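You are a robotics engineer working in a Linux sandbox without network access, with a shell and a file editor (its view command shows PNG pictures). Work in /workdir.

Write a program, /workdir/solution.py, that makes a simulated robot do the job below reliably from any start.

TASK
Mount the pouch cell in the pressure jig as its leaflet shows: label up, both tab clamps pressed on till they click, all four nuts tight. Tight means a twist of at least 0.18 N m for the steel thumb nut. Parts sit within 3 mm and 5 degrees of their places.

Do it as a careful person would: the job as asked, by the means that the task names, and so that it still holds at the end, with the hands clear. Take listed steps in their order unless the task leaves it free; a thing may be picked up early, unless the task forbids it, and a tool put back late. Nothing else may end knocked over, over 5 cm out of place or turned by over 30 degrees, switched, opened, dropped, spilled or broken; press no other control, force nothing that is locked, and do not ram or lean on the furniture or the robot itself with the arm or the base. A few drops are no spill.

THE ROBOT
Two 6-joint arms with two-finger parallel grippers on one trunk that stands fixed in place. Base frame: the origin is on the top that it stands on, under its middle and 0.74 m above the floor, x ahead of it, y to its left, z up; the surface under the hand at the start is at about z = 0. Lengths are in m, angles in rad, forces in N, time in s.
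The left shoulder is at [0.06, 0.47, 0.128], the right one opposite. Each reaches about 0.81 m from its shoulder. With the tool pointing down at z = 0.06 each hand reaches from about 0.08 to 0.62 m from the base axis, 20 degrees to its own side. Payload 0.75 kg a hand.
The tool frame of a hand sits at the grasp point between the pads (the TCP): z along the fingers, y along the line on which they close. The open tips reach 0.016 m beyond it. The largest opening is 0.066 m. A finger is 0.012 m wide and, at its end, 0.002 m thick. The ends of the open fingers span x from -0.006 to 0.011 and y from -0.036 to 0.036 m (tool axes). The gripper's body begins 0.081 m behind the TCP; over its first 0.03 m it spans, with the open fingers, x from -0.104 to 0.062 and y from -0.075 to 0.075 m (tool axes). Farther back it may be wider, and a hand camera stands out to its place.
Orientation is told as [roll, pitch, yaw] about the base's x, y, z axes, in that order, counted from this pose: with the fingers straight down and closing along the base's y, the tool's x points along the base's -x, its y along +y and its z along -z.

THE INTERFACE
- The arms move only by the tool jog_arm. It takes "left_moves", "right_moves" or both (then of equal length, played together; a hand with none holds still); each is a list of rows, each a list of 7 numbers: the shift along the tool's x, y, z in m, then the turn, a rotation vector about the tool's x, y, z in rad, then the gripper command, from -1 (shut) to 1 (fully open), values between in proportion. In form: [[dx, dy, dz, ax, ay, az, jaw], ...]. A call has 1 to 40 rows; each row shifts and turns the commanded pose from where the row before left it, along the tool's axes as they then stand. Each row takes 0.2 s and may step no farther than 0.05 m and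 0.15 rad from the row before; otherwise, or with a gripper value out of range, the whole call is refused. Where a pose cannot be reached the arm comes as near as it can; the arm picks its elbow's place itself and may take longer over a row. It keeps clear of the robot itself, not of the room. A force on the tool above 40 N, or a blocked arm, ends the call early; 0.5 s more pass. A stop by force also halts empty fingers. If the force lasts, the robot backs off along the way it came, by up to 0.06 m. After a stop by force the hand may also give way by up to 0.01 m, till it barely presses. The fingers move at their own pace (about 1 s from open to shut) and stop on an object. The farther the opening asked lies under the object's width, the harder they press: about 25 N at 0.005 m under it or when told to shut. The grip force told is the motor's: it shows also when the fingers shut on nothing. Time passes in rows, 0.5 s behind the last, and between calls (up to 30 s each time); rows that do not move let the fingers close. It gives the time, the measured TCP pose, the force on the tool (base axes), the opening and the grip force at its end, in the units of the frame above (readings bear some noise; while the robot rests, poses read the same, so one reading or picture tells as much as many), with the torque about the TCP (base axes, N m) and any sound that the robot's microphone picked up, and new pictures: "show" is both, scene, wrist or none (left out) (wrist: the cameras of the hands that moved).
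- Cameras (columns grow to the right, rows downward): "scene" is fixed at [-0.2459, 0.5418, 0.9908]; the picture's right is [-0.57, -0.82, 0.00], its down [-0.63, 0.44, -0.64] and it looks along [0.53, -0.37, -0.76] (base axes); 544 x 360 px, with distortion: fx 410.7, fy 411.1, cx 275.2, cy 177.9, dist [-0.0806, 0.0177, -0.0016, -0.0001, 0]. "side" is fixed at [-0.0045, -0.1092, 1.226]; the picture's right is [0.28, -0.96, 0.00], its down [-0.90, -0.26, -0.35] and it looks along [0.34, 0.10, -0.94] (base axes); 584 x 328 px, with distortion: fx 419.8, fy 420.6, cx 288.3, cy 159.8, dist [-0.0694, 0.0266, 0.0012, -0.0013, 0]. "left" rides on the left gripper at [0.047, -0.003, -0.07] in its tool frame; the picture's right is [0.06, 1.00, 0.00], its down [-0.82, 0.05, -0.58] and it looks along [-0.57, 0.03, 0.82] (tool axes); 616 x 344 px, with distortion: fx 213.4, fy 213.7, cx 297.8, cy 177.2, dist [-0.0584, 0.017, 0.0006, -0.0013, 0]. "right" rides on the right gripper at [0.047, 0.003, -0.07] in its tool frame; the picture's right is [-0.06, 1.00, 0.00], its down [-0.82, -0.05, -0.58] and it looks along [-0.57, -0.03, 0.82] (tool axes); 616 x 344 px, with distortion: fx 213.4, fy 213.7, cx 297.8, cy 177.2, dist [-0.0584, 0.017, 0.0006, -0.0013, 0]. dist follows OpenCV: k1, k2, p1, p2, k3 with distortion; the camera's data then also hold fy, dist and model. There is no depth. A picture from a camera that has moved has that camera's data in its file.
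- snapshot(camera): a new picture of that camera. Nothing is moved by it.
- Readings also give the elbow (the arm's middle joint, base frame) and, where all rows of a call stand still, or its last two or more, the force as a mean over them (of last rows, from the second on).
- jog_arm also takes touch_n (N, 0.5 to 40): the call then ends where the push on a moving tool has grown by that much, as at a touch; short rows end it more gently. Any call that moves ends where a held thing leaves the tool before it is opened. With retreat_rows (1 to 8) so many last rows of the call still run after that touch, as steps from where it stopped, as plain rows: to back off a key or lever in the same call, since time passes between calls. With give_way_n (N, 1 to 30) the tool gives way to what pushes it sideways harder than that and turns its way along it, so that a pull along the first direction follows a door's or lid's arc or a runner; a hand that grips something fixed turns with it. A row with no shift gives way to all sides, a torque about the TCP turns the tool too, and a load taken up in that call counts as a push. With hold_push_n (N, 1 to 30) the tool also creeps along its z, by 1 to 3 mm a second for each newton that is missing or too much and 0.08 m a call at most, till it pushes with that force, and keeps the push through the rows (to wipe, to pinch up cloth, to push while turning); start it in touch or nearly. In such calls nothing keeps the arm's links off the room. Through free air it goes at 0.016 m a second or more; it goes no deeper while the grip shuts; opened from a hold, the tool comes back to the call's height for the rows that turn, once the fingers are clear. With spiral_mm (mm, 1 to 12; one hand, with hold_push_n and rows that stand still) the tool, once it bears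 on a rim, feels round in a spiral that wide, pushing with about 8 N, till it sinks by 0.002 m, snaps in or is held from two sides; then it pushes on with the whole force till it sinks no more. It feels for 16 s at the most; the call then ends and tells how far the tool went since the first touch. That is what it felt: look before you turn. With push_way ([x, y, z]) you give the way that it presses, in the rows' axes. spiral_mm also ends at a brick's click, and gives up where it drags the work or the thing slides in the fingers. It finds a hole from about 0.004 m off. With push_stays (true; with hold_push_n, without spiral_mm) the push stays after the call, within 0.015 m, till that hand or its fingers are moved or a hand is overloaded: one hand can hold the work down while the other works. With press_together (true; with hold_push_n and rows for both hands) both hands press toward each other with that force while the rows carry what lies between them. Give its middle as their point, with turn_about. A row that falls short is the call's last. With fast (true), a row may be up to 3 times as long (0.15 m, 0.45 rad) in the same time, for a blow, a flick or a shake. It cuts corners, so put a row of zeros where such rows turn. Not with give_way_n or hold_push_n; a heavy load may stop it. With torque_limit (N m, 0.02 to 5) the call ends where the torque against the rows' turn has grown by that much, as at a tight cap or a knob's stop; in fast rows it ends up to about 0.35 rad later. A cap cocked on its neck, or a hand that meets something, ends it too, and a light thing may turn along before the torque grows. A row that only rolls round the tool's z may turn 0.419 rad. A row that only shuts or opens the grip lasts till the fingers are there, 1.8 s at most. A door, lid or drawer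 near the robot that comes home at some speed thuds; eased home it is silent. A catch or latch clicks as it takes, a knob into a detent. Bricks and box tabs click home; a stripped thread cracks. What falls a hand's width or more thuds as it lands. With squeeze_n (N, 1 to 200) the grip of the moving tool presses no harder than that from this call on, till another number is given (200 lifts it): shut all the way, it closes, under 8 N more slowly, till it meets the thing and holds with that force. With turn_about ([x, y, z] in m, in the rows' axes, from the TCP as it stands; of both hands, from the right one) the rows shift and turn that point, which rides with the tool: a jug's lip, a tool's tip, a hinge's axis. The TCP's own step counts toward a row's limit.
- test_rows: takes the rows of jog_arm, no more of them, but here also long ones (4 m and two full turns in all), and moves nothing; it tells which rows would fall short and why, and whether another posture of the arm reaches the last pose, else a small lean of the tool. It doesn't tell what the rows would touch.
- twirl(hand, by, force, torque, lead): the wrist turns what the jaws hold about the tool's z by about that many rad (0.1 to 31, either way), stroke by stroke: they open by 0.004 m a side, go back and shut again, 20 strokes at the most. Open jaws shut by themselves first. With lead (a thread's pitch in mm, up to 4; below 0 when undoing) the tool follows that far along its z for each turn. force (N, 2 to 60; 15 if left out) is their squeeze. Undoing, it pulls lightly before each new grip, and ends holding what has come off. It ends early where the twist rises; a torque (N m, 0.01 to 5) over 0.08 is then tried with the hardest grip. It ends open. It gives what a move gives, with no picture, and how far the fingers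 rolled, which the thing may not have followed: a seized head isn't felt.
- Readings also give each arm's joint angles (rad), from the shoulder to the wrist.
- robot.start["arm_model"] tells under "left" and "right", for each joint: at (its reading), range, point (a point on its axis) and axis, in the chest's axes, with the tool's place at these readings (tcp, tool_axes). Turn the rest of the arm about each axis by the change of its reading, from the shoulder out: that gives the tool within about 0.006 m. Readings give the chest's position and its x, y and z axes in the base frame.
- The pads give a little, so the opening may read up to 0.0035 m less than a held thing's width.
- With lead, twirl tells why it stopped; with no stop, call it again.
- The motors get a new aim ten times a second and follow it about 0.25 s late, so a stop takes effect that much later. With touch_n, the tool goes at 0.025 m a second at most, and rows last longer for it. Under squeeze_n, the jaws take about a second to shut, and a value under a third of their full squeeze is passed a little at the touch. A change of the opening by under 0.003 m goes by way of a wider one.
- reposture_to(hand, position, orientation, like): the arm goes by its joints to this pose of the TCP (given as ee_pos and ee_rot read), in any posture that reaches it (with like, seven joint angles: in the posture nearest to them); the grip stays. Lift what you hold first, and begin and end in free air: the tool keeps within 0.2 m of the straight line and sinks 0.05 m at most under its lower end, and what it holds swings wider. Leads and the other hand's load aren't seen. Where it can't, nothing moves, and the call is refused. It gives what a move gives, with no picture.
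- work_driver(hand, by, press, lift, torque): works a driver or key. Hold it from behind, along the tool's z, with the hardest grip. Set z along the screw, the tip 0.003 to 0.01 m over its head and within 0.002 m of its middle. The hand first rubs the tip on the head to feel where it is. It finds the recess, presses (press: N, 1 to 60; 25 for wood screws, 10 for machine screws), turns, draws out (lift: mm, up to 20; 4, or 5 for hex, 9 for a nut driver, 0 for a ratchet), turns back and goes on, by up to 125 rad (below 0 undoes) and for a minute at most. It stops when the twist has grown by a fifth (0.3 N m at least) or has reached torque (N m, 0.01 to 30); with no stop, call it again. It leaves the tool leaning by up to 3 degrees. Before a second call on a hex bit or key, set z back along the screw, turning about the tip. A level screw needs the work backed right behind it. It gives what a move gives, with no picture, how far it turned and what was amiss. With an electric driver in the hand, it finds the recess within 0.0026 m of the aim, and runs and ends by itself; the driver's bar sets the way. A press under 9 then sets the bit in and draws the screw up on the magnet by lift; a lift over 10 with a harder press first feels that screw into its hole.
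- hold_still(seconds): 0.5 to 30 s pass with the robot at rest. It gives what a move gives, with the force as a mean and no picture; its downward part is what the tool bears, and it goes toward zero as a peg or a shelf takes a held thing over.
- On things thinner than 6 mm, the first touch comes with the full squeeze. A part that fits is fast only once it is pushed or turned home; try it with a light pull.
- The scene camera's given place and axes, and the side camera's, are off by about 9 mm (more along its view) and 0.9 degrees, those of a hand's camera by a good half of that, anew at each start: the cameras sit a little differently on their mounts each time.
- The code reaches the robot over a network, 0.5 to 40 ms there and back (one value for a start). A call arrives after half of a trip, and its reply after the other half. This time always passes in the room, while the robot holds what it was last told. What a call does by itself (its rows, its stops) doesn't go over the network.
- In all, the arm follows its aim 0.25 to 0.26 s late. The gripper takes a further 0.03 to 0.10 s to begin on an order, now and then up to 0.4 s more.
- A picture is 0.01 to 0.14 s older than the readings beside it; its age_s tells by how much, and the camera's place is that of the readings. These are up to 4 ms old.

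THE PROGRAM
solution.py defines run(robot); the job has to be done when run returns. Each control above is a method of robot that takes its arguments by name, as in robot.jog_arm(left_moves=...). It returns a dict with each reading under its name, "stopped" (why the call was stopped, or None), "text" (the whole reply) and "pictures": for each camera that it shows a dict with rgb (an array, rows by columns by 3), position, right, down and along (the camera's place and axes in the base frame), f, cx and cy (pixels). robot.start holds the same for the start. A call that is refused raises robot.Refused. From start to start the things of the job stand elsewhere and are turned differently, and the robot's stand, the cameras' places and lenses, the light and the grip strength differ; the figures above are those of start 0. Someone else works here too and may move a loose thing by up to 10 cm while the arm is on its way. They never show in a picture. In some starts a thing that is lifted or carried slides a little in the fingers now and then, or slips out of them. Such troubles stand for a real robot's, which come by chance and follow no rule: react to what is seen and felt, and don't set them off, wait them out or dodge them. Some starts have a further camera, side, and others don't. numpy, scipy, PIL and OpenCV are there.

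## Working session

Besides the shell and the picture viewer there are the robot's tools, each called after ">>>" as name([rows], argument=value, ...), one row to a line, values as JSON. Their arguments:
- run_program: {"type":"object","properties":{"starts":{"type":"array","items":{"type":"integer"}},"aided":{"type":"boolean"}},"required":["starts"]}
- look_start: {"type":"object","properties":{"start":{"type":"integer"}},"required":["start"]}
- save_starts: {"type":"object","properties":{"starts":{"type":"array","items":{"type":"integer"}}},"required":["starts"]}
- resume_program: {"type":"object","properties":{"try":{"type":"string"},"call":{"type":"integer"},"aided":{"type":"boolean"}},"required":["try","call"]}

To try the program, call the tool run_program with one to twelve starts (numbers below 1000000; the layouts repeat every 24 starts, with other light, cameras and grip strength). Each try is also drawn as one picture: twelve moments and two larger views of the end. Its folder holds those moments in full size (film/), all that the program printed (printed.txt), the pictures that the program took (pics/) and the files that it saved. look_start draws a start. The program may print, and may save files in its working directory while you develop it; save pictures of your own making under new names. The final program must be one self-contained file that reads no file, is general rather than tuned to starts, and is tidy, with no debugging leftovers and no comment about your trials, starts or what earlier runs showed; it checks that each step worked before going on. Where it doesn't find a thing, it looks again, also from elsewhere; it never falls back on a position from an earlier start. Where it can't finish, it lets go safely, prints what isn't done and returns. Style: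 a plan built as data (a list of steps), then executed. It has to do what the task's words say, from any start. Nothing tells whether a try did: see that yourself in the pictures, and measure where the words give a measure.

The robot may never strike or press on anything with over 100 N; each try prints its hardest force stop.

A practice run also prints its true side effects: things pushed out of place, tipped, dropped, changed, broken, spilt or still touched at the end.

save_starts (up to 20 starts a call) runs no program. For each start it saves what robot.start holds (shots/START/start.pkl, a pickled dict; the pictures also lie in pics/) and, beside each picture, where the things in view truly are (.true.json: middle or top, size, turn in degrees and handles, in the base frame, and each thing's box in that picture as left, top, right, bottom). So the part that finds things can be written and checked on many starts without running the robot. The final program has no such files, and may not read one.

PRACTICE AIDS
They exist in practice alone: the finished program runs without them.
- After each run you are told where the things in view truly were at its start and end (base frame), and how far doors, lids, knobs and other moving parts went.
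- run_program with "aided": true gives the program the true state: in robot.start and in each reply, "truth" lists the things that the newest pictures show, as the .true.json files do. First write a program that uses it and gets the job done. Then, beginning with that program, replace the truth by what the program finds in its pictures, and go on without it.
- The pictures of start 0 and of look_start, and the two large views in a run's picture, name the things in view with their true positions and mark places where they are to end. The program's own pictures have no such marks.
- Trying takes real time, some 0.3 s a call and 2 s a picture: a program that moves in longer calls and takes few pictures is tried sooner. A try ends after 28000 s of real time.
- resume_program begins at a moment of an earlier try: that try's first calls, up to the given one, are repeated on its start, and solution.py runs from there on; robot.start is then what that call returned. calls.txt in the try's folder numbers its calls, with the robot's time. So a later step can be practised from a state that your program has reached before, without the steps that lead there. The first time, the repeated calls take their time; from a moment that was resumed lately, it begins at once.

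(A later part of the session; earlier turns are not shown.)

```bash
cd /workdir && wc -l src/* && cat src/10_geometry* src/20_shapes* src/25_parts*
```

```text
  173 src/10_geometry.py
  174 src/20_shapes.py
  169 src/25_parts.py
  134 src/30_camera.py
  158 src/40_fit.py
  205 src/45_search.py
  184 src/50_plan.py
  141 src/60_arm.py
  245 src/70_job.py
  314 src/80_mount.py
   62 src/90_run.py
 1959 total
import functools
import itertools
import re
from dataclasses import dataclass

import cv2
import numpy as np
from scipy.spatial import cKDTree
from scipy.spatial.transform import Rotation

cv2.setNumThreads(1)

MM = 0.001
DEG = np.pi / 180
HAND = "left"
UP = np.array([0.0, 0.0, 1.0])


class Trouble(Exception):
    """An attempt did not work; the message says what was seen or felt."""


# ---------------------------------------------------------------- geometry

def rot(vector):
    return Rotation.from_rotvec(vector).as_matrix()


def rotvec(matrix):
    return Rotation.from_matrix(matrix).as_rotvec()


def about(axis, angle):
    """Rotation about the x (0), y (1) or z (2) axis."""
    i, j = (axis + 1) % 3, (axis + 2) % 3
    matrix = np.eye(3)
    matrix[i, i] = matrix[j, j] = np.cos(angle)
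    matrix[j, i] = np.sin(angle)
    matrix[i, j] = -matrix[j, i]
    return matrix


def frame(position=(0, 0, 0), rotation=None):
    pose = np.eye(4)
    pose[:3, 3] = position
    if rotation is not None:
        pose[:3, :3] = rotation
    return pose


def turned(yaw):
    return frame(rotation=about(2, yaw))


def inverse(pose):
    return frame(-pose[:3, :3].T @ pose[:3, 3], pose[:3, :3].T)


def carry(pose, points):
    return np.asarray(points) @ pose[:3, :3].T + pose[:3, 3]


def twist(vector):
    """Pose from a shift and a rotation vector."""
    return frame(vector[:3], rot(vector[3:]))


def untwist(pose):
    return np.r_[pose[:3, 3], rotvec(pose[:3, :3])]


def shifted(pose, offset):
    return frame(pose[:3, 3] + offset, pose[:3, :3])


def between(start, goal, share):
    """The pose a share of the way along the straight line from one pose to another."""
    return start @ twist(share * untwist(inverse(start) @ goal))


def length(vectors):
    return np.linalg.norm(vectors, axis=-1)


def unit(vectors):
    return vectors / np.maximum(length(vectors), 1e-12)[..., None]


def wrap(angle):
    return (angle + np.pi) % (2 * np.pi) - np.pi


def heading(pose):
    return np.arctan2(pose[1, 0], pose[0, 0])


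def lean(pose):
    """Angle between a pose's z axis and the vertical, whichever way up."""
    return np.arccos(min(1.0, abs(pose[2, 2])))


def pointing_down(position, yaw, pitch=0.0, roll=0.0):
    """Tool pose whose camera faces `yaw`; a positive pitch swings the tips that way."""
    return frame(position, about(2, yaw) @ about(0, roll) @ about(1, np.pi - pitch))


class Kinematics:
    """The arm as a waist, two links and a spherical wrist."""

    JOINTS = [0, 1, 3, 4, 5, 6]

    def __init__(self, start):
        model = start["arm_model"][HAND]
        points, axes, at, self.limits = (
            np.array(model[key])[self.JOINTS] for key in ("point", "axis", "at", "range"))
        self.sense = np.sign(axes[0, 2])
        self.shoulder = points[1] + start["chest position"]
        upper = about(2, -self.sense * at[0]) @ (points[2] - points[1])
        self.crank = np.arctan2(upper[0], upper[2]) - at[1]
        self.upper = length(upper)
        self.fore = length(points[4] - points[2])
        self.hand = length(model["tcp"] - points[4])

    def forward(self, q):
        waist = about(2, self.sense * q[0])
        fore = waist @ about(1, q[1] + q[2])
        tool = fore @ about(2, self.sense * q[3]) @ about(1, q[4]) @ about(2, self.sense * q[5])
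        upper = waist @ about(1, q[1] + self.crank)
        reach = self.upper * upper[:, 2] + self.fore * fore[:, 2] + self.hand * tool[:, 2]
        return frame(self.shoulder + reach, tool)

    def solve(self, pose, margin=0.12):
        """Joint angles for a tool pose, elbow up, or None if it is out of reach."""
        wrist = pose[:3, 3] - self.hand * pose[:3, 2] - self.shoulder
        cosine = (wrist @ wrist - self.upper ** 2 - self.fore ** 2) / (2 * self.upper * self.fore)
        if abs(cosine) > np.cos(0.1 + 1.7 * margin):
            return None
        bend = np.arccos(cosine)
        swing = np.arctan2(np.hypot(*wrist[:2]), wrist[2]) - np.arctan2(
            self.fore * np.sin(bend), self.upper + self.fore * cosine)
        waist = np.arctan2(wrist[1], wrist[0])
        rest = (about(2, waist) @ about(1, swing + bend)).T @ pose[:3, :3]
        q = np.array([self.sense * waist, swing - self.crank, bend + self.crank,
                      self.sense * np.arctan2(rest[1, 2], rest[0, 2]),
                      np.arccos(np.clip(rest[2, 2], -1, 1)),
                      self.sense * np.arctan2(rest[2, 1], -rest[2, 0])])
        inside = (q > self.limits[:, 0] + margin) & (q < self.limits[:, 1] - margin)
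        return q if inside.all() and q[4] > 0.25 and abs(q[3]) < 1.6 else None

    def jacobian(self, q):
        pose = self.forward(q)
        columns = []
        for step in 1e-5 * np.eye(6):
            moved = self.forward(q + step)
            spin = moved[:3, :3] @ pose[:3, :3].T
            columns.append([*(moved - pose)[:3, 3], spin[2, 1], spin[0, 2], spin[1, 0]])
        return np.array(columns).T / 1e-5

    def read(self, reply):
        """Joint angles from a reply, sharpened by its more finely given tool pose."""
        q = np.array(reply[HAND + "_joint angles"])[self.JOINTS]
        pose = self.forward(q)
        told = Rotation.from_euler("xyz", reply[HAND + "_ee_rot"]).as_matrix() @ about(1, np.pi)
        weight = np.array([5, 5, 5, 1, 1, 1])
        miss = weight * np.r_[reply[HAND + "_ee_pos"] - pose[:3, 3], rotvec(told @ pose[:3, :3].T)]
        slope = weight[:, None] * self.jacobian(q)
        return q + np.linalg.solve(slope.T @ slope + np.eye(6), slope.T @ miss)

    def bearing(self, position):
        return np.arctan2(position[1] - self.shoulder[1], position[0] - self.shoulder[0])

    def distance(self, position):
        return length((position - self.shoulder)[..., :2])


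# ---------------------------------------------------------------- shapes

# Ranges of hue (degrees), saturation and brightness in a picture balanced on the blue mat.
ANY = (-999, 999)
MAT_RGB = np.array([73, 100, 131])
COLOURS = {
    "red": ((-25, 8.5), (0.38, 9), (35, 999)),
    "orange": ((8.5, 19), (0.48, 9), (50, 999)),
    "copper": ((13, 31), (0.25, 9), (80, 999)),
    "amber": ((30, 44), (0.35, 9), (90, 999)),
    "brass": ((22, 62), (0.25, 9), (20, 999)),
    "yellow": ((41, 53), (0.5, 9), (50, 999)),
    "mat": ((205, 216.5), (0.3, 0.55), (60, 999)),
    "blue": ((217, 240), (0.36, 9), (15, 999)),
    "black": (ANY, ANY, (-99, 68)),
    "hole": (ANY, ANY, (-99, 72)),
    "steel": (ANY, (-9, 0.32), (40, 999)),
    "metal": (ANY, (-9, 0.22), (62, 999)),
    "mirror": (ANY, ANY, ANY),
    "white": (ANY, (-9, 0.3), (135, 999)),
}


def likeness(hsv, ranges):
    """How well colours fall into a colour's ranges, from 0 to 1."""
    ranges = np.float32(ranges)
    inside = np.minimum(hsv - ranges[..., 0], ranges[..., 1] - hsv) / np.float32([5, 0.14, 40])
    return np.clip(0.5 + np.minimum(np.minimum(inside[..., 0], inside[..., 1]), inside[..., 2]), 0, 1)


@dataclass
class Piece:
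    """A convex solid or a flat mark, sampled along its edges and over its faces."""
    colour: str
    planes: np.ndarray      # bounding planes; none for a flat mark
    points: np.ndarray      # points on the edges
    tangents: np.ndarray    # the edge's direction at each point
    flanks: np.ndarray      # the normals of the two faces that meet there
    radii: np.ndarray       # not zero for a point of a cylinder's axis that stands for its side
    spots: np.ndarray       # points on the faces

    def moved(self, pose):
        turn = pose[:3, :3].T
        return Piece(self.colour, self.planes @ inverse(pose), carry(pose, self.points), self.tangents @ turn,
                     self.flanks @ turn, self.radii, carry(pose, self.spots))


def fractions(size, step):
    count = max(1, int(size / step + 0.63))
    return ((np.arange(count) + 0.5) / count)[:, None]


def face_spots(a, b, c, d):
    step = np.clip(np.sqrt(length(b - a) * length(d - a)) / 5, 2 * MM, 8 * MM)
    along, across = fractions(length(b - a), step), fractions(length(d - a), step)[:, None]
    return ((a + along * (b - a)) * (1 - across) + (d + along * (c - d)) * across).reshape(-1, 3)


def face_planes(bottom, top):
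    corners = np.vstack([bottom, bottom[:1], top[:1]])
    normals = np.vstack([unit(np.cross(np.roll(bottom, -1, 0) - bottom, top - bottom)), -UP, UP])
    return np.c_[normals, -(normals * corners).sum(1)]


def rectangle(x, y, z):
    (x0, x1), (y0, y1) = sorted(x), sorted(y)
    return MM * np.array([[x0, y0, z], [x1, y0, z], [x1, y1, z], [x0, y1, z]])


def block(colour, x, y, z, top=None):
    """A box from its ranges in mm; `top` gives other x and y ranges at the upper end."""
    bottom, top = rectangle(x, y, z[0]), rectangle(*(top or (x, y)), z[1])
    lines, flanks, faces, planes = list(zip(top, np.roll(top, -1, 0))), [(UP, -UP)] * 4, [top], np.zeros((0, 4))
    if z[1] > z[0]:
        planes = face_planes(bottom, top)
        sides = planes[:4, :3]
        lines += [*zip(bottom, np.roll(bottom, -1, 0)), *zip(bottom, top)]
        flanks = [*zip(sides, [UP] * 4), *zip(sides, [-UP] * 4), *zip(sides, np.roll(sides, 1, 0))]
        faces += [bottom, *zip(bottom, np.roll(bottom, -1, 0), np.roll(top, -1, 0), top)]
    runs = [a + fractions(length(b - a), 2 * MM + length(b - a) / 60) * (b - a) for a, b in lines]
    counts = [len(run) for run in runs]
    return Piece(colour, planes, np.vstack(runs), np.repeat([unit(b - a) for a, b in lines], counts, axis=0),
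                 np.repeat(flanks, counts, axis=0), np.zeros(sum(counts)),
                 np.vstack([face_spots(*face) for face in faces]))


def spokes(count):
    angles = np.arange(count) * 2 * np.pi / count
    return np.c_[np.cos(angles), np.sin(angles), np.zeros(count)]


def barrel(colour, centre, radius, z):
    """An upright cylinder from its middle, radius and range of height in mm."""
    rim = spokes(4 * int(3.1 + radius / 2.5))
    bottom, top, radius = MM * np.r_[centre, z[0]], MM * np.r_[centre, z[1]], MM * radius
    lid = radius * (0.3 * spokes(4) if colour == "hole" else np.vstack([0.5 * spokes(5), 0.75 * rim[::2]]))
    if z[1] == z[0]:
        return Piece(colour, np.zeros((0, 4)), top + radius * rim, np.cross(UP, rim),
                     np.array([(UP, -UP)] * len(rim)), np.zeros(len(rim)), top + lid)
    axis = bottom + fractions(length(top - bottom), 3 * MM) * (top - bottom)
    ring = radius * spokes(12)
    return Piece(colour, face_planes(bottom + ring, top + ring),
                 np.vstack([bottom + radius * rim, top + radius * rim, axis, axis]),
                 np.vstack([np.cross(UP, rim)] * 2 + [UP] * 2 * len(axis)),
                 np.array([(side, end) for end in (-UP, UP) for side in rim] + [(UP, -UP)] * 2 * len(axis)),
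                 np.repeat([0, radius, -radius], [2 * len(rim), len(axis), len(axis)]),
                 np.vstack([bottom + lid, top + lid, (axis[::2, None] + ring).reshape(-1, 3)]))


def patch(colour, x, y, z):
    return block(colour, x, y, (z, z))


def disc(colour, centre, radius, z):
    return barrel(colour, centre, radius, (z, z))


def span(middle, half):
    return middle - half, middle + half


class Shape:
    """Pieces joined to one rigid thing."""

    def __init__(self, *pieces):
        self.pieces = pieces
        for name in ("planes", "points", "tangents", "flanks", "radii"):
            setattr(self, name, np.concatenate([getattr(piece, name) for piece in pieces]))
        counts = [len(piece.points) for piece in pieces]
        self.middles = np.repeat([piece.points.mean(0) for piece in pieces], counts, axis=0)
        self.paints = np.repeat(np.float32([COLOURS[piece.colour] for piece in pieces]), counts, axis=0)
        self.firsts = np.cumsum([0] + [len(piece.planes) for piece in pieces if len(piece.planes)])[:-1]
        spots = [piece.spots[~painted_over(piece.spots, pieces[i + 1:])] for i, piece in enumerate(pieces)]
        colours = np.repeat([piece.colour for piece in pieces], [len(group) for group in spots])
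        self.spots, self.colours = np.vstack(spots)[colours != "mirror"], colours[colours != "mirror"]
        self.skin = np.vstack([self.points[self.radii == 0], *spots])
        self.middle = pieces[0].points.mean(0)
        self.size = length(self.skin).max()

    def heights(self, points):
        return (points @ self.planes[:, :3].T + self.planes[:, 3]).astype(np.float32)

    def distance(self, points):
        """About how far points lie outside the shape."""
        return np.maximum.reduceat(self.heights(points), self.firsts, axis=1).min(1)

    def hides(self, points, eye):
        """Whether the shape stands between each point and the eye."""
        here, there = self.heights(points) + np.float32(0.1 * MM), self.heights(eye)
        crossing = here / (here - there + np.float32(1e-12))
        enters = np.where(here > 0, np.where(there > 0, np.float32(2), crossing), 0)
        leaves = np.where((here <= 0) & (there > 0), crossing, 1)
        return (np.maximum.reduceat(enters, self.firsts, axis=1)
                < np.minimum.reduceat(leaves, self.firsts, axis=1)).any(1)

    def outline(self, eye):
        """The edge points, with those of cylinders where the eye sees their sides."""
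        toward = (eye - self.points) * [1, 1, 0]
        sine = np.clip(np.abs(self.radii) / np.maximum(length(toward), 1e-6), 0, 1)[:, None]
        toward = unit(toward)
        return (self.points + np.abs(self.radii)[:, None] * sine * toward
                + self.radii[:, None] * np.sqrt(1 - sine ** 2) * toward[:, [1, 0, 2]] * [-1, 1, 0])


def painted_over(spots, later_pieces):
    """Which spots lie under one of the flat marks among the later pieces."""
    covered = np.zeros(len(spots), bool)
    for piece in later_pieces:
        if not len(piece.planes):
            low, high = piece.points.min(0) - 0.6 * MM, piece.points.max(0) + 0.6 * MM
            covered |= ((spots > low) & (spots < high)).all(1)
    return covered


@functools.cache
def fingers(opening_mm):
    """Both fingers in the tool frame."""
    pieces = []
    for side in (-1, 1):
        tip, root = (side * (opening_mm / 2 + np.array(y)) for y in ((0, 1.2), (4.8, 25)))
        pieces += [block("black", (-20, 19.3), root, (-38, 15.5), top=((-1, 9), tip)),
                   block("black", (-26, 21), root, (-49, -38), top=((-20, 19.3), root)),
                   block("black", (-26, 27), root, (-80, -52))]
    return Shape(*pieces)


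@functools.cache
def hand(opening_mm):
    """The fingers with their rail, the camera, the bracket opposite it and the motor."""
    hulls = [block("black", span(0, 25), side * (opening_mm / 2 + np.array([3, 25])), (-48, 15.5),
                   top=((-2, 9.5), side * (opening_mm / 2 + np.array([0, 1.5])))) for side in (-1, 1)]
    return Shape(*hulls, *fingers(opening_mm).pieces[2::3], block("black", span(0, 29), span(0, 75), (-111, -78)),
                 block("black", (28, 63), span(0, 12), (-111, -64)),
                 block("black", (-108, -28), span(0, 23), (-115, -84), top=((-83, -28), span(0, 23))),
                 block("black", (-110, 45), span(0, 40), (-150, -111)), barrel("black", (0, 0), 45, (-240, -150)))


POSTS = [(-50, -30), (50, 30), (50, -30), (-50, 30)]
POST_HEIGHT = 83
MAT_TOP = 6 * MM
MAT_HALF = np.array([165, 290]) * MM
FOOT_HALF = 106 * MM        # of the eight-sided plate on which the arm stands; it is about as high as the mat
PINCH_DEPTH = 11.5 * MM
FINGERTIP = np.array([4, 0, 15.5]) * MM
WORK_AREA = (0.0, -0.18), (0.68, 0.56)


def robot_shape(shoulder):
    """The foot of the arm and the camera pole."""
    return Shape(barrel("black", shoulder[:2] / MM, 100, (0, 5)), barrel("black", shoulder[:2] / MM, 58, (0, 180)),
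                 barrel("black", (0, 0), 52, (0, 40)), barrel("black", (0, 0), 36, (0, 250)))


def mat_shape():
    return Shape(block("mat", span(0, 164.6), span(0, 289.6), (0, 6)),
                 *[block("black", span(100, 20), span(y, 16), (6, 16)) for y in (235, -220)],
                 *[barrel("steel", (-125, y), 3, (6, 21)) for y in (-110, -160, -210, -260)])


def jig_shape():
    pieces = [block("metal", span(0, 64.8), (-89.8, 44.8), (-12.5, 0)),
              block("metal", span(0, 12), (31, 39), (0, 22)), block("metal", span(0, 6), (-39, -31), (0, 22))]
    for x, y in POSTS:
        pieces += [barrel("steel", (x, y), 3.85, (0, POST_HEIGHT - 0.4)),
                   block("metal", np.sign(x) * np.array([26, 33]), np.sign(y) * np.array([17.5, 26.5]), (0, 22))]
    for side, colour in ((1, "red"), (-1, "black")):
        pieces += [block(colour, span(16 * side, 8.85), (-69.2, -50.5), (0, 11)),
                   block(colour, span(16 * side, 8.85), (-81, -69.2), (0, 14)),
                   block("brass", span(16 * side, 7.1), (-68.3, -50.8), (11, 12.2)),
                   patch(colour, span(44 * side, 5.4), span(-70, 1.1), 0)]
    return Shape(*pieces)


def cell_shape():
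    pieces = [block("metal", span(0, 24.8), span(0, 29.7), (0.8, 9.5)),
              patch("white", span(0, 22), (-10, 26), 10), patch("amber", span(0, 22), (-26, -10), 10)]
    for side, colour in ((1, "metal"), (-1, "copper")):
        pieces += [patch(colour, span(16 * side, 4.4), (-66, -36), 4.7),
                   patch("amber", span(16 * side, 5.4), (-36, -30.5), 5)]
    return Shape(*pieces)


def plate_shape(colour, knob, height):
    return Shape(block(colour, span(0, 61.9), span(0, 41.9), (0.3, 8)), barrel(knob, (0, 0), 11, (8, height - 0.4)),
                 *[disc("hole", post, 4.55, 8) for post in POSTS])


def clamp_shape(colour):
    marks = [patch("white", span(0, 4.2), span(-2.8, 0.9), 18)]
    if colour == "red":
        marks.append(patch("white", span(0, 0.9), span(-2.8, 4.2), 18))
    return Shape(block(colour, span(0, 9.1), span(0, 13), (0.5, 17.5)),
                 block("brass", span(0, 5), (-8, -5), (-9, 0.5)), *marks)


def spring_shape():
    return Shape(barrel("blue", (0, 0), 7.8, (0.3, 29.7)), *[disc("hole", (0, 0), 4.5, z) for z in (0, 30)])


def post_tip_shape():
    return Shape(barrel("steel", (0, 0), 3.85, (72, POST_HEIGHT - 0.4)))


def nut_shape():
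    """A knurled head on a narrow collar."""
    return Shape(barrel("mirror", (0, 0), 13.9, (3.8, 13.7)), barrel("mirror", (0, 0), 8.5, (0.1, 3.8)),
                 disc("metal", (0, 0), 13.7, 14), disc("metal", (0, 0), 13.7, 3.6),
                 *[disc("hole", (0, 0), 4.15, z) for z in (0, 14)])


@dataclass
class Pinch:
    """Where the fingers close on a part, in mm."""
    point: tuple
    axis: int               # the part's axis along which they close; None for any way across something round
    width: float
    ahead: float = 3.5      # where the point comes on the tool's x axis
    mounts: bool = True     # whether the part can be mounted when held so


@dataclass(eq=False)
class Kind:
    name: str
    count: int
    shape: Shape
    period: float               # the turn about its z axis after which it is the same again; 0 if round
    pinches: tuple = ()
    ways: tuple = ((0, 0),)     # the ways it can lie, the handiest first, as (axis, degrees) from upright
    foot: float = 0.0           # how far its lowest edge is above what it stands on
    flips: bool = False         # whether it is the same upside down

    @functools.cache
    def lying(self, axis, degrees):
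        """Its pose when it lies tipped so on the origin."""
        tipped = about(axis, degrees * DEG)
        skin = self.shape.skin @ tipped.T
        return frame([*-(skin.min(0) + skin.max(0))[:2] / 2, self.foot - skin[:, 2].min()], tipped)

    def rests(self):
        """Poses on the origin for each way to lie and to be turned."""
        for axis, degrees in self.ways:
            pose = self.lying(axis, degrees)
            period = 2 * np.pi if degrees % 180 else self.period
            count = int(period * length(carry(pose, self.shape.skin)[:, :2]).max() / (8 * MM)) + 1
            for yaw in np.arange(count) * period / count:
                yield turned(yaw) @ pose

    def righted(self, pose):
        """The same pose; for a round kind, told with its x axis level and, if it flips, its z axis upward."""
        if self.period:
            return pose
        axis = pose[:3, 2] * (-1 if self.flips and pose[2, 2] < 0 else 1)
        level = unit(np.cross(axis + 1e-9, UP))
        return (frame(carry(pose, self.shape.middle), np.c_[level, np.cross(axis, level), axis])
                @ frame(-self.shape.middle))

    def spins(self):
        """The turns about its z axis that leave it the same."""
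        return [turned(yaw) for yaw in np.arange(0, 6.28, self.period or 15 * DEG)]


CLAMP_PINCHES = (Pinch((0, -3, 10), 0, 18.5), Pinch((0, 3, 10), 0, 18.5), Pinch((0, 0, 10), 1, 26.5),
                 Pinch((0, 5, 9), 2, 18), Pinch((0, -6, 4.5), 2, 27))
CLAMP_WAYS = ((0, -25), (0, 90), (0, -90), (1, 90), (1, -90), (0, 180))
FLAT_PINCHES = (Pinch((0, 0, 6), 0, 50, ahead=1.3), *[Pinch((0, y, 5.5), 0, 50, mounts=False) for y in (-17, 17)],
                *[Pinch((x, 0, 5.5), 1, 60, mounts=False) for x in (-13, 0, 13)])
KNOB_PINCHES = (Pinch((0, 0, 15), None, 22),)
NUT_PINCH = Pinch((0, 0, 7), None, 28, ahead=3)
MAT = Kind("kit mat", 1, mat_shape(), 2 * np.pi)
JIG = Kind("jig base", 1, jig_shape(), 2 * np.pi, foot=3.5 * MM)
TOP_PLATE = Kind("top plate", 1, plate_shape("black", "yellow", 30), np.pi, KNOB_PINCHES)
PRESSURE_PLATE = Kind("pressure plate", 1, plate_shape("metal", "metal", 27), np.pi, KNOB_PINCHES)
CELL = Kind("pouch cell", 1, cell_shape(), 2 * np.pi, FLAT_PINCHES)
PAD = Kind("silicone pad", 2, Shape(block("orange", span(0, 24.9), span(0, 29.9), (0.4, 7.7))), np.pi,
           FLAT_PINCHES)
RED_CLAMP = Kind("red tab clamp", 1, clamp_shape("red"), 2 * np.pi, CLAMP_PINCHES, CLAMP_WAYS)
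BLACK_CLAMP = Kind("black tab clamp", 1, clamp_shape("black"), 2 * np.pi, CLAMP_PINCHES, CLAMP_WAYS)
SPRING = Kind("spring", 4, spring_shape(), 0, (Pinch((0, 0, 15), None, 16), Pinch((0, 0, 15), 2, 30)),
              ((0, 0), (0, 90)), flips=True)
NUT = Kind("thumb nut", 4, nut_shape(), 0, (NUT_PINCH, Pinch((0, 0, 7), 2, 14)), ((0, 0), (0, 33), (0, 90), (0, 180)))
KINDS = [JIG, TOP_PLATE, PRESSURE_PLATE, CELL, PAD, RED_CLAMP, SPRING, BLACK_CLAMP, NUT]
```

```bash
cd /workdir && cat src/30_camera* src/40_fit*
```

```text
# ---------------------------------------------------------------- camera

class Rig:
    """Where the tool and its camera truly are for given joint readings."""

    MOUNT = twist(np.array([0.04729, -0.00281, -0.07007, -0.4899, -0.4619, 1.4595]))

    def __init__(self, start):
        self.kinematics = Kinematics(start)
        self.gains = np.ones(3, np.float32)
        self.stand = np.eye(4)
        self.adopt(np.zeros(12))
        shot = start["pictures"][HAND]
        self.lens = np.array([[shot["f"], 0, shot["cx"] - 0.5], [0, shot["fy"], shot["cy"] - 0.5], [0, 0, 1]])
        self.size = shot["rgb"].shape[1::-1]
        self.maps = cv2.initUndistortRectifyMap(
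            self.lens, np.array(shot["dist"]), None, self.lens, self.size, cv2.CV_32FC1)
        grid = np.dstack(np.meshgrid(*map(range, self.size)))
        self.pixel_rays = np.float32(self.rays(grid.reshape(-1, 2))).reshape(*grid.shape[:2], 3)

    def adopt(self, errors):
        self.errors = errors
        self.mount = twist(errors[6:]) @ self.MOUNT
        self.masks = {}

    def tool(self, q):
        return self.stand @ self.kinematics.forward(q + self.errors[:6])

    def joints(self, pose, margin=0.12):
        q = self.kinematics.solve(inverse(self.stand) @ pose, margin)
        return None if q is None else q - self.errors[:6]

    def rays(self, pixels):
        return unit(np.c_[pixels, np.ones(len(pixels))] @ np.linalg.inv(self.lens).T)

    def beside_fingers(self, opening_mm):
        """Mask of the pixels that the fingers leave free."""
        if opening_mm not in self.masks:
            mask = np.zeros(self.size[::-1], np.uint8)
            mask[3:-3, 3:-3] = 255
            rim = 4 if self.errors.any() else 24
            for piece in fingers(opening_mm).pieces:
                image = carry(inverse(self.mount), piece.points) @ self.lens.T
                image = image[image[:, 2] > 0.004]
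                outline = cv2.convexHull((image[:, :2] / image[:, 2:]).round().astype(np.int32))
                cv2.fillConvexPoly(mask, outline, 0)
                cv2.polylines(mask, [outline], True, 0, rim)
            self.masks[opening_mm] = mask
        return self.masks[opening_mm]

    def balance(self, views):
        """Sets the colour gains so that the mat shows in its own colour."""
        colours = np.vstack([view.rgb[view.open_pixels() > 0][::7] for view in views]).astype(float)
        red, green, blue = colours.T
        self.gains = np.float32(MAT_RGB / np.median(colours[(blue > 1.25 * red) & (green > 1.15 * red)], axis=0))

    def hsv(self, rgb):
        hsv = cv2.cvtColor(np.float32(rgb * self.gains), cv2.COLOR_RGB2HSV)
        hsv[..., 0] -= 360 * (hsv[..., 0] > 300)
        return hsv


class View:
    """An undistorted picture of the hand camera with the readings it was taken at."""

    def __init__(self, rig, reply):
        self.rig = rig
        self.q = rig.kinematics.read(reply)
        self.opening = reply[HAND + "_opening"]
        self.rgb = cv2.remap(reply["pictures"][HAND]["rgb"], *rig.maps, cv2.INTER_CUBIC)
        self.place()

    def tints(self):
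        """For each pixel, how like each colour it is, from 0 to 255; a hole is darker than all round it."""
        hsv = self.rig.hsv(self.rgb)
        tints = {colour: likeness(hsv, ranges) for colour, ranges in COLOURS.items()}
        filled = cv2.morphologyEx(hsv[..., 2], cv2.MORPH_CLOSE, np.ones((15, 15)))
        tints["hole"] = np.maximum(tints["hole"], np.clip(3 * (0.88 - hsv[..., 2] / (filled + 1)), 0, 1))
        return np.uint8(255 * cv2.merge(list(tints.values())))

    def place(self):
        self.tool = self.rig.tool(self.q)
        self.camera = self.tool @ self.rig.mount
        self.eye = self.camera[:3, 3]
        self.projection = self.rig.lens @ inverse(self.camera)[:3]

    def open_pixels(self):
        return self.rig.beside_fingers(round(self.opening / MM))

    def pixels(self, points):
        """Where points show, and whether that is in the picture and clear of the fingers."""
        projection = self.projection
        image = points @ projection[:, :3].T + projection[:, 3]
        pixels = image[:, :2] / np.maximum(image[:, 2:], 1e-3)
        column, row = np.clip(pixels, 0, np.array(self.rig.size) - 1).round().astype(int).T
        return pixels, (image[:, 2] > 0.02) & (self.open_pixels()[row, column] > 0)

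    def sample(self, pixels):
        flat = pixels.reshape(len(pixels), -1, 2).astype(np.float32)
        colours = cv2.remap(self.rgb, flat, None, cv2.INTER_CUBIC, borderMode=cv2.BORDER_REPLICATE)
        return colours.reshape(*pixels.shape[:-1], 3).astype(np.float32)

    def features(self):
        """Rays and descriptors of keypoints, found in the picture as seen from straight above."""
        lens = np.array([[260.0, 0, 400], [0, 260, 400], [0, 0, 1]])
        upright = lens @ about(0, np.pi) @ self.camera[:3, :3] @ np.linalg.inv(self.rig.lens)
        grey = cv2.warpPerspective(cv2.cvtColor(self.rgb, cv2.COLOR_RGB2GRAY), upright, (800, 800),
                                   flags=cv2.INTER_CUBIC, borderMode=cv2.BORDER_REPLICATE)
        mask = cv2.erode(cv2.warpPerspective(self.open_pixels(), upright, (800, 800)), np.ones((9, 9)))
        points, marks = cv2.SIFT_create(1200, contrastThreshold=0.015,
                                        enable_precise_upscale=True).detectAndCompute(grey, mask)
        pixels = cv2.perspectiveTransform(np.array([[p.pt for p in points]]), np.linalg.inv(upright))[0]
        headings = np.array([p.angle for p in points]) * DEG
        return self.rig.rays(pixels), headings, np.sqrt(marks / marks.sum(1, keepdims=True))


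def match_features(views):
    """Pairs of rays that show the same spot: both view numbers and both rays."""
    features = [view.features() for view in views]
    pairs = []
    for i, j in itertools.combinations(range(len(views)), 2):
        if length(views[i].eye - views[j].eye) < 0.02:
            continue
        (rays_a, headings_a, marks_a), (rays_b, headings_b, marks_b) = features[i], features[j]
        unlike = 1 - marks_a @ marks_b.T
        nearest = unlike.argmin(1)
        two = np.partition(unlike, 1, axis=1)
        sure = ((unlike.argmin(0)[nearest] == np.arange(len(nearest))) & (two[:, 0] < 0.55 * two[:, 1])
                & (np.abs(wrap(headings_a - headings_b[nearest])) < 0.5))
        pairs += [(i, j, a, b) for a, b in zip(rays_a[sure], rays_b[nearest[sure]])]
    return [np.array(column) for column in zip(*pairs)]


# ---------------------------------------------------------------- fitting shapes to pictures

@dataclass
class Edges:
    """What was met on search lines across a shape's visible edge points."""
    points: np.ndarray
    pixels: np.ndarray
    across: np.ndarray      # each line's direction in the picture
    slopes: np.ndarray      # pixels along the line per shift and turn of the shape
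    offsets: np.ndarray     # where on the line the picture has edges
    support: np.ndarray     # how clear each of them is, with the right colour inside
    pull: np.ndarray        # the same, but less where that colour goes on outside


def in_sight(view, points, blockers):
    """Pixels of points, and which of them none of the (shape, pose) blockers hides."""
    pixels, seen = view.pixels(points)
    ahead = unit(points - view.eye)
    for shape, pose in blockers:
        away = pose[:3, 3] - view.eye
        near = seen & (away @ away - (ahead @ away) ** 2 < shape.size ** 2)
        if near.any():
            back = inverse(pose)
            seen[near] = ~shape.hides(carry(back, points[near]), carry(back, view.eye))
    return pixels, seen


def find_edges(view, shape, pose, blockers, reach):
    """Searches `reach` pixels either way across each visible edge point."""
    eye = carry(inverse(pose), view.eye)
    outline = shape.outline(eye)
    points = carry(pose, outline)
    pixels, seen = in_sight(view, points, [(shape, pose), *blockers])
    normals = np.cross(unit(outline - eye), shape.tangents)
    seen &= length(normals) > 0.2
    if not seen.any():
        return None
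    outward = np.where((normals * (outline - shape.middles)).sum(1, keepdims=True) < 0, -1, 1)
    contour = (np.einsum("nij,nj->ni", shape.flanks, eye - outline).prod(1) < 0)[seen, None]
    points, pixels, normals = points[seen], pixels[seen], (outward * normals)[seen] @ pose[:3, :3].T
    across = normals @ view.camera[:3, :2]
    gain = view.rig.lens[0, 0] / ((points - view.eye) @ view.camera[:3, 2] * length(across))
    slopes = gain[:, None] * np.c_[normals, np.cross(points - pose[:3, 3], normals)]

    across = unit(across)
    steps = np.arange(-2 * reach - 3, 2 * reach + 4) / 2
    lanes = (across[:, ::-1] * [-1, 1])[:, None] * np.array([-1.0, 0, 1])[:, None]
    strips = view.sample((pixels[:, None] + lanes)[:, :, None] + across[:, None, None] * steps[:, None])
    profile = strips.mean(1)
    change = ((profile[:, 3:-1] - profile[:, 1:-3]) ** 2 - (strips[:, 2] - strips[:, 0])[:, 2:-2] ** 2).mean(2)
    strength = np.sqrt(np.maximum(change, 0))
    before, peak, after = strength[:, :-2], strength[:, 1:-1], strength[:, 2:]
    offsets = steps[3:-3] + np.clip(0.25 * (after - before) / np.maximum(2 * peak - before - after, 1e-6), -1, 1)
    contrast = (peak / (2.5 + 0.04 * profile[:, 3:-3].mean(2))) ** 2 * (peak > before) * (peak >= after)
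    painted = likeness(view.rig.hsv(profile), shape.paints[seen, None])
    support = contrast / (1 + contrast) * (0.25 + 0.75 * np.where(
        contour, painted[:, :-6], np.maximum(painted[:, :-6], painted[:, 6:])))
    return Edges(points, pixels, across, slopes, offsets, support, support * (1 - 0.65 * painted[:, 6:]))


def edges_in(views, shape, pose, blockers, reach):
    return [edges for view in views if (edges := find_edges(view, shape, pose, blockers, reach))]


def doubt_of(sideways_mm, up_mm, tilt_deg, turn_deg):
    """Covariance of a pose, as shift and turn in base axes."""
    return np.diag(np.r_[MM * np.array([sideways_mm, sideways_mm, up_mm]),
                         DEG * np.array([tilt_deg, tilt_deg, turn_deg])] ** 2)


def fit(shape, pose, views, blockers, doubt, reaches=(6, 3, 2)):
    """The pose near the given one at which the shape's edges lie on those of the pictures."""
    guess, firmness = pose, np.linalg.inv(doubt)
    for reach in reaches:
        found = edges_in(views, shape, pose, blockers, reach)
        if not found:
            break
        slopes, offsets, pull = (np.vstack([getattr(edges, name) for edges in found])
                                 for name in ("slopes", "offsets", "pull"))
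        strayed = np.r_[(pose - guess)[:3, 3], rotvec(pose[:3, :3] @ guess[:3, :3].T)]
        change = np.zeros(6)
        for width in np.geomspace(reach / 2, max(0.5, reach / 6), 8):
            shares = pull * np.exp(-0.5 * ((offsets - (slopes @ change)[:, None]) / width) ** 2)
            total = shares.sum(1) + 1e-9
            weighted = slopes.T * total / (total + 0.3) / (2 * width) ** 2
            change = np.linalg.solve(weighted @ slopes + firmness,
                                     weighted @ ((shares * offsets).sum(1) / total) - firmness @ strayed)
        pose = frame(pose[:3, 3] + change[:3], rot(change[3:]) @ pose[:3, :3])
    return pose


def edge_agreement(shape, pose, views, blockers):
    """How well the pictures show the shape's edges at a pose, from 0 to 1."""
    found = edges_in(views, shape, pose, blockers, 2)
    met = sum((edges.support * np.exp(-0.5 * (edges.offsets / 0.8) ** 2)).max(1).sum() for edges in found)
    return met / max(30, 5 + sum(len(edges.points) for edges in found))


def agreement(shape, pose, views, blockers):
    """How well the pictures show the shape's edges and colours at a pose, from 0 to 1."""
    names, numbers = np.unique(shape.colours, return_inverse=True)
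    channels = np.array([list(COLOURS).index(name) for name in names])
    counts, right = np.full(len(names), 1e-6), np.zeros(len(names))
    for view in views:
        pixels, seen = in_sight(view, carry(pose, shape.spots), [(shape, pose), *blockers])
        column, row = pixels[seen].round().astype(int).T
        counts += np.bincount(numbers[seen], minlength=len(names))
        right += np.bincount(numbers[seen], view.tints[row, column, channels[numbers[seen]]] / 255, len(names))
    coloured = np.exp(np.average(np.log(0.1 + 0.9 * right / counts), weights=np.sqrt(counts)))
    return coloured * edge_agreement(shape, pose, views, blockers)


def clearly_best(found):
    """The first of some (score, pose) pairs, unless another one is clearly better."""
    best = max(found, key=first)
    return best if best[0] > 1.25 * found[0][0] else found[0]


def calibrate(rig, views, matches, anchor=None):
    """Finds the joint and mount errors under which the rays of matched features meet.

    An anchor, a (shape, pose) of known size, fixes the scale better. Gives the number of features that agree.
    """
    first, second, rays_a, rays_b = matches
    marks = []
    for view in views if anchor else []:
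        if edges := find_edges(view, *anchor, [], 2):
            best = np.argmax(edges.pull / (1 + edges.offsets ** 2), axis=1)[:, None]
            clear = np.take_along_axis(edges.support, best, 1)[:, 0] > 0.5
            pixels = edges.pixels + edges.across * np.take_along_axis(edges.offsets, best, 1)
            marks.append((view, edges.points[clear], pixels[clear], edges.across[clear]))

    def misses(errors):
        rig.adopt(errors[:12])
        for each in views:
            each.place()
        cameras = np.array([each.camera for each in views])
        a = np.einsum("nij,nj->ni", cameras[first, :3, :3], rays_a)
        b = np.einsum("nij,nj->ni", cameras[second, :3, :3], rays_b)
        base = cameras[second, :3, 3] - cameras[first, :3, 3]
        across_a, across_b = np.cross(base, a), np.cross(base, b)
        gaps = [rig.lens[0, 0] * (across_a * b).sum(1) / np.hypot(length(across_a), length(across_b))]
        for each, points, seen_at, across in marks:
            image = carry(each.projection @ twist(errors[12:]), points)
            gaps.append(0.4 * ((image[:, :2] / image[:, 2:] - seen_at) * across).sum(1))
        return np.concatenate(gaps)

    doubt = np.array([0.002, 0.03, 0.03, 0.06, 0.05, 0.05] + [0.004] * 3 + [0.007] * 3 + [0.1] * 6)
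    errors = np.r_[rig.errors, np.zeros(6)]
    for scale in [*np.geomspace(12, 0.35, 0 if anchor else 16), *[0.35] * 5]:
        miss = misses(errors)
        slope = np.array([misses(errors + step) - miss for step in 1e-6 * np.eye(18)]) / 1e-6
        weighted = slope / (scale * (1 + (miss / (2 * scale)) ** 2)) ** 2
        errors = errors - np.linalg.solve(weighted @ slope.T + np.diag(doubt ** -2),
                                          weighted @ miss + errors / doubt ** 2)
    return np.count_nonzero(np.abs(misses(errors)[:len(first)]) < 0.6)
```

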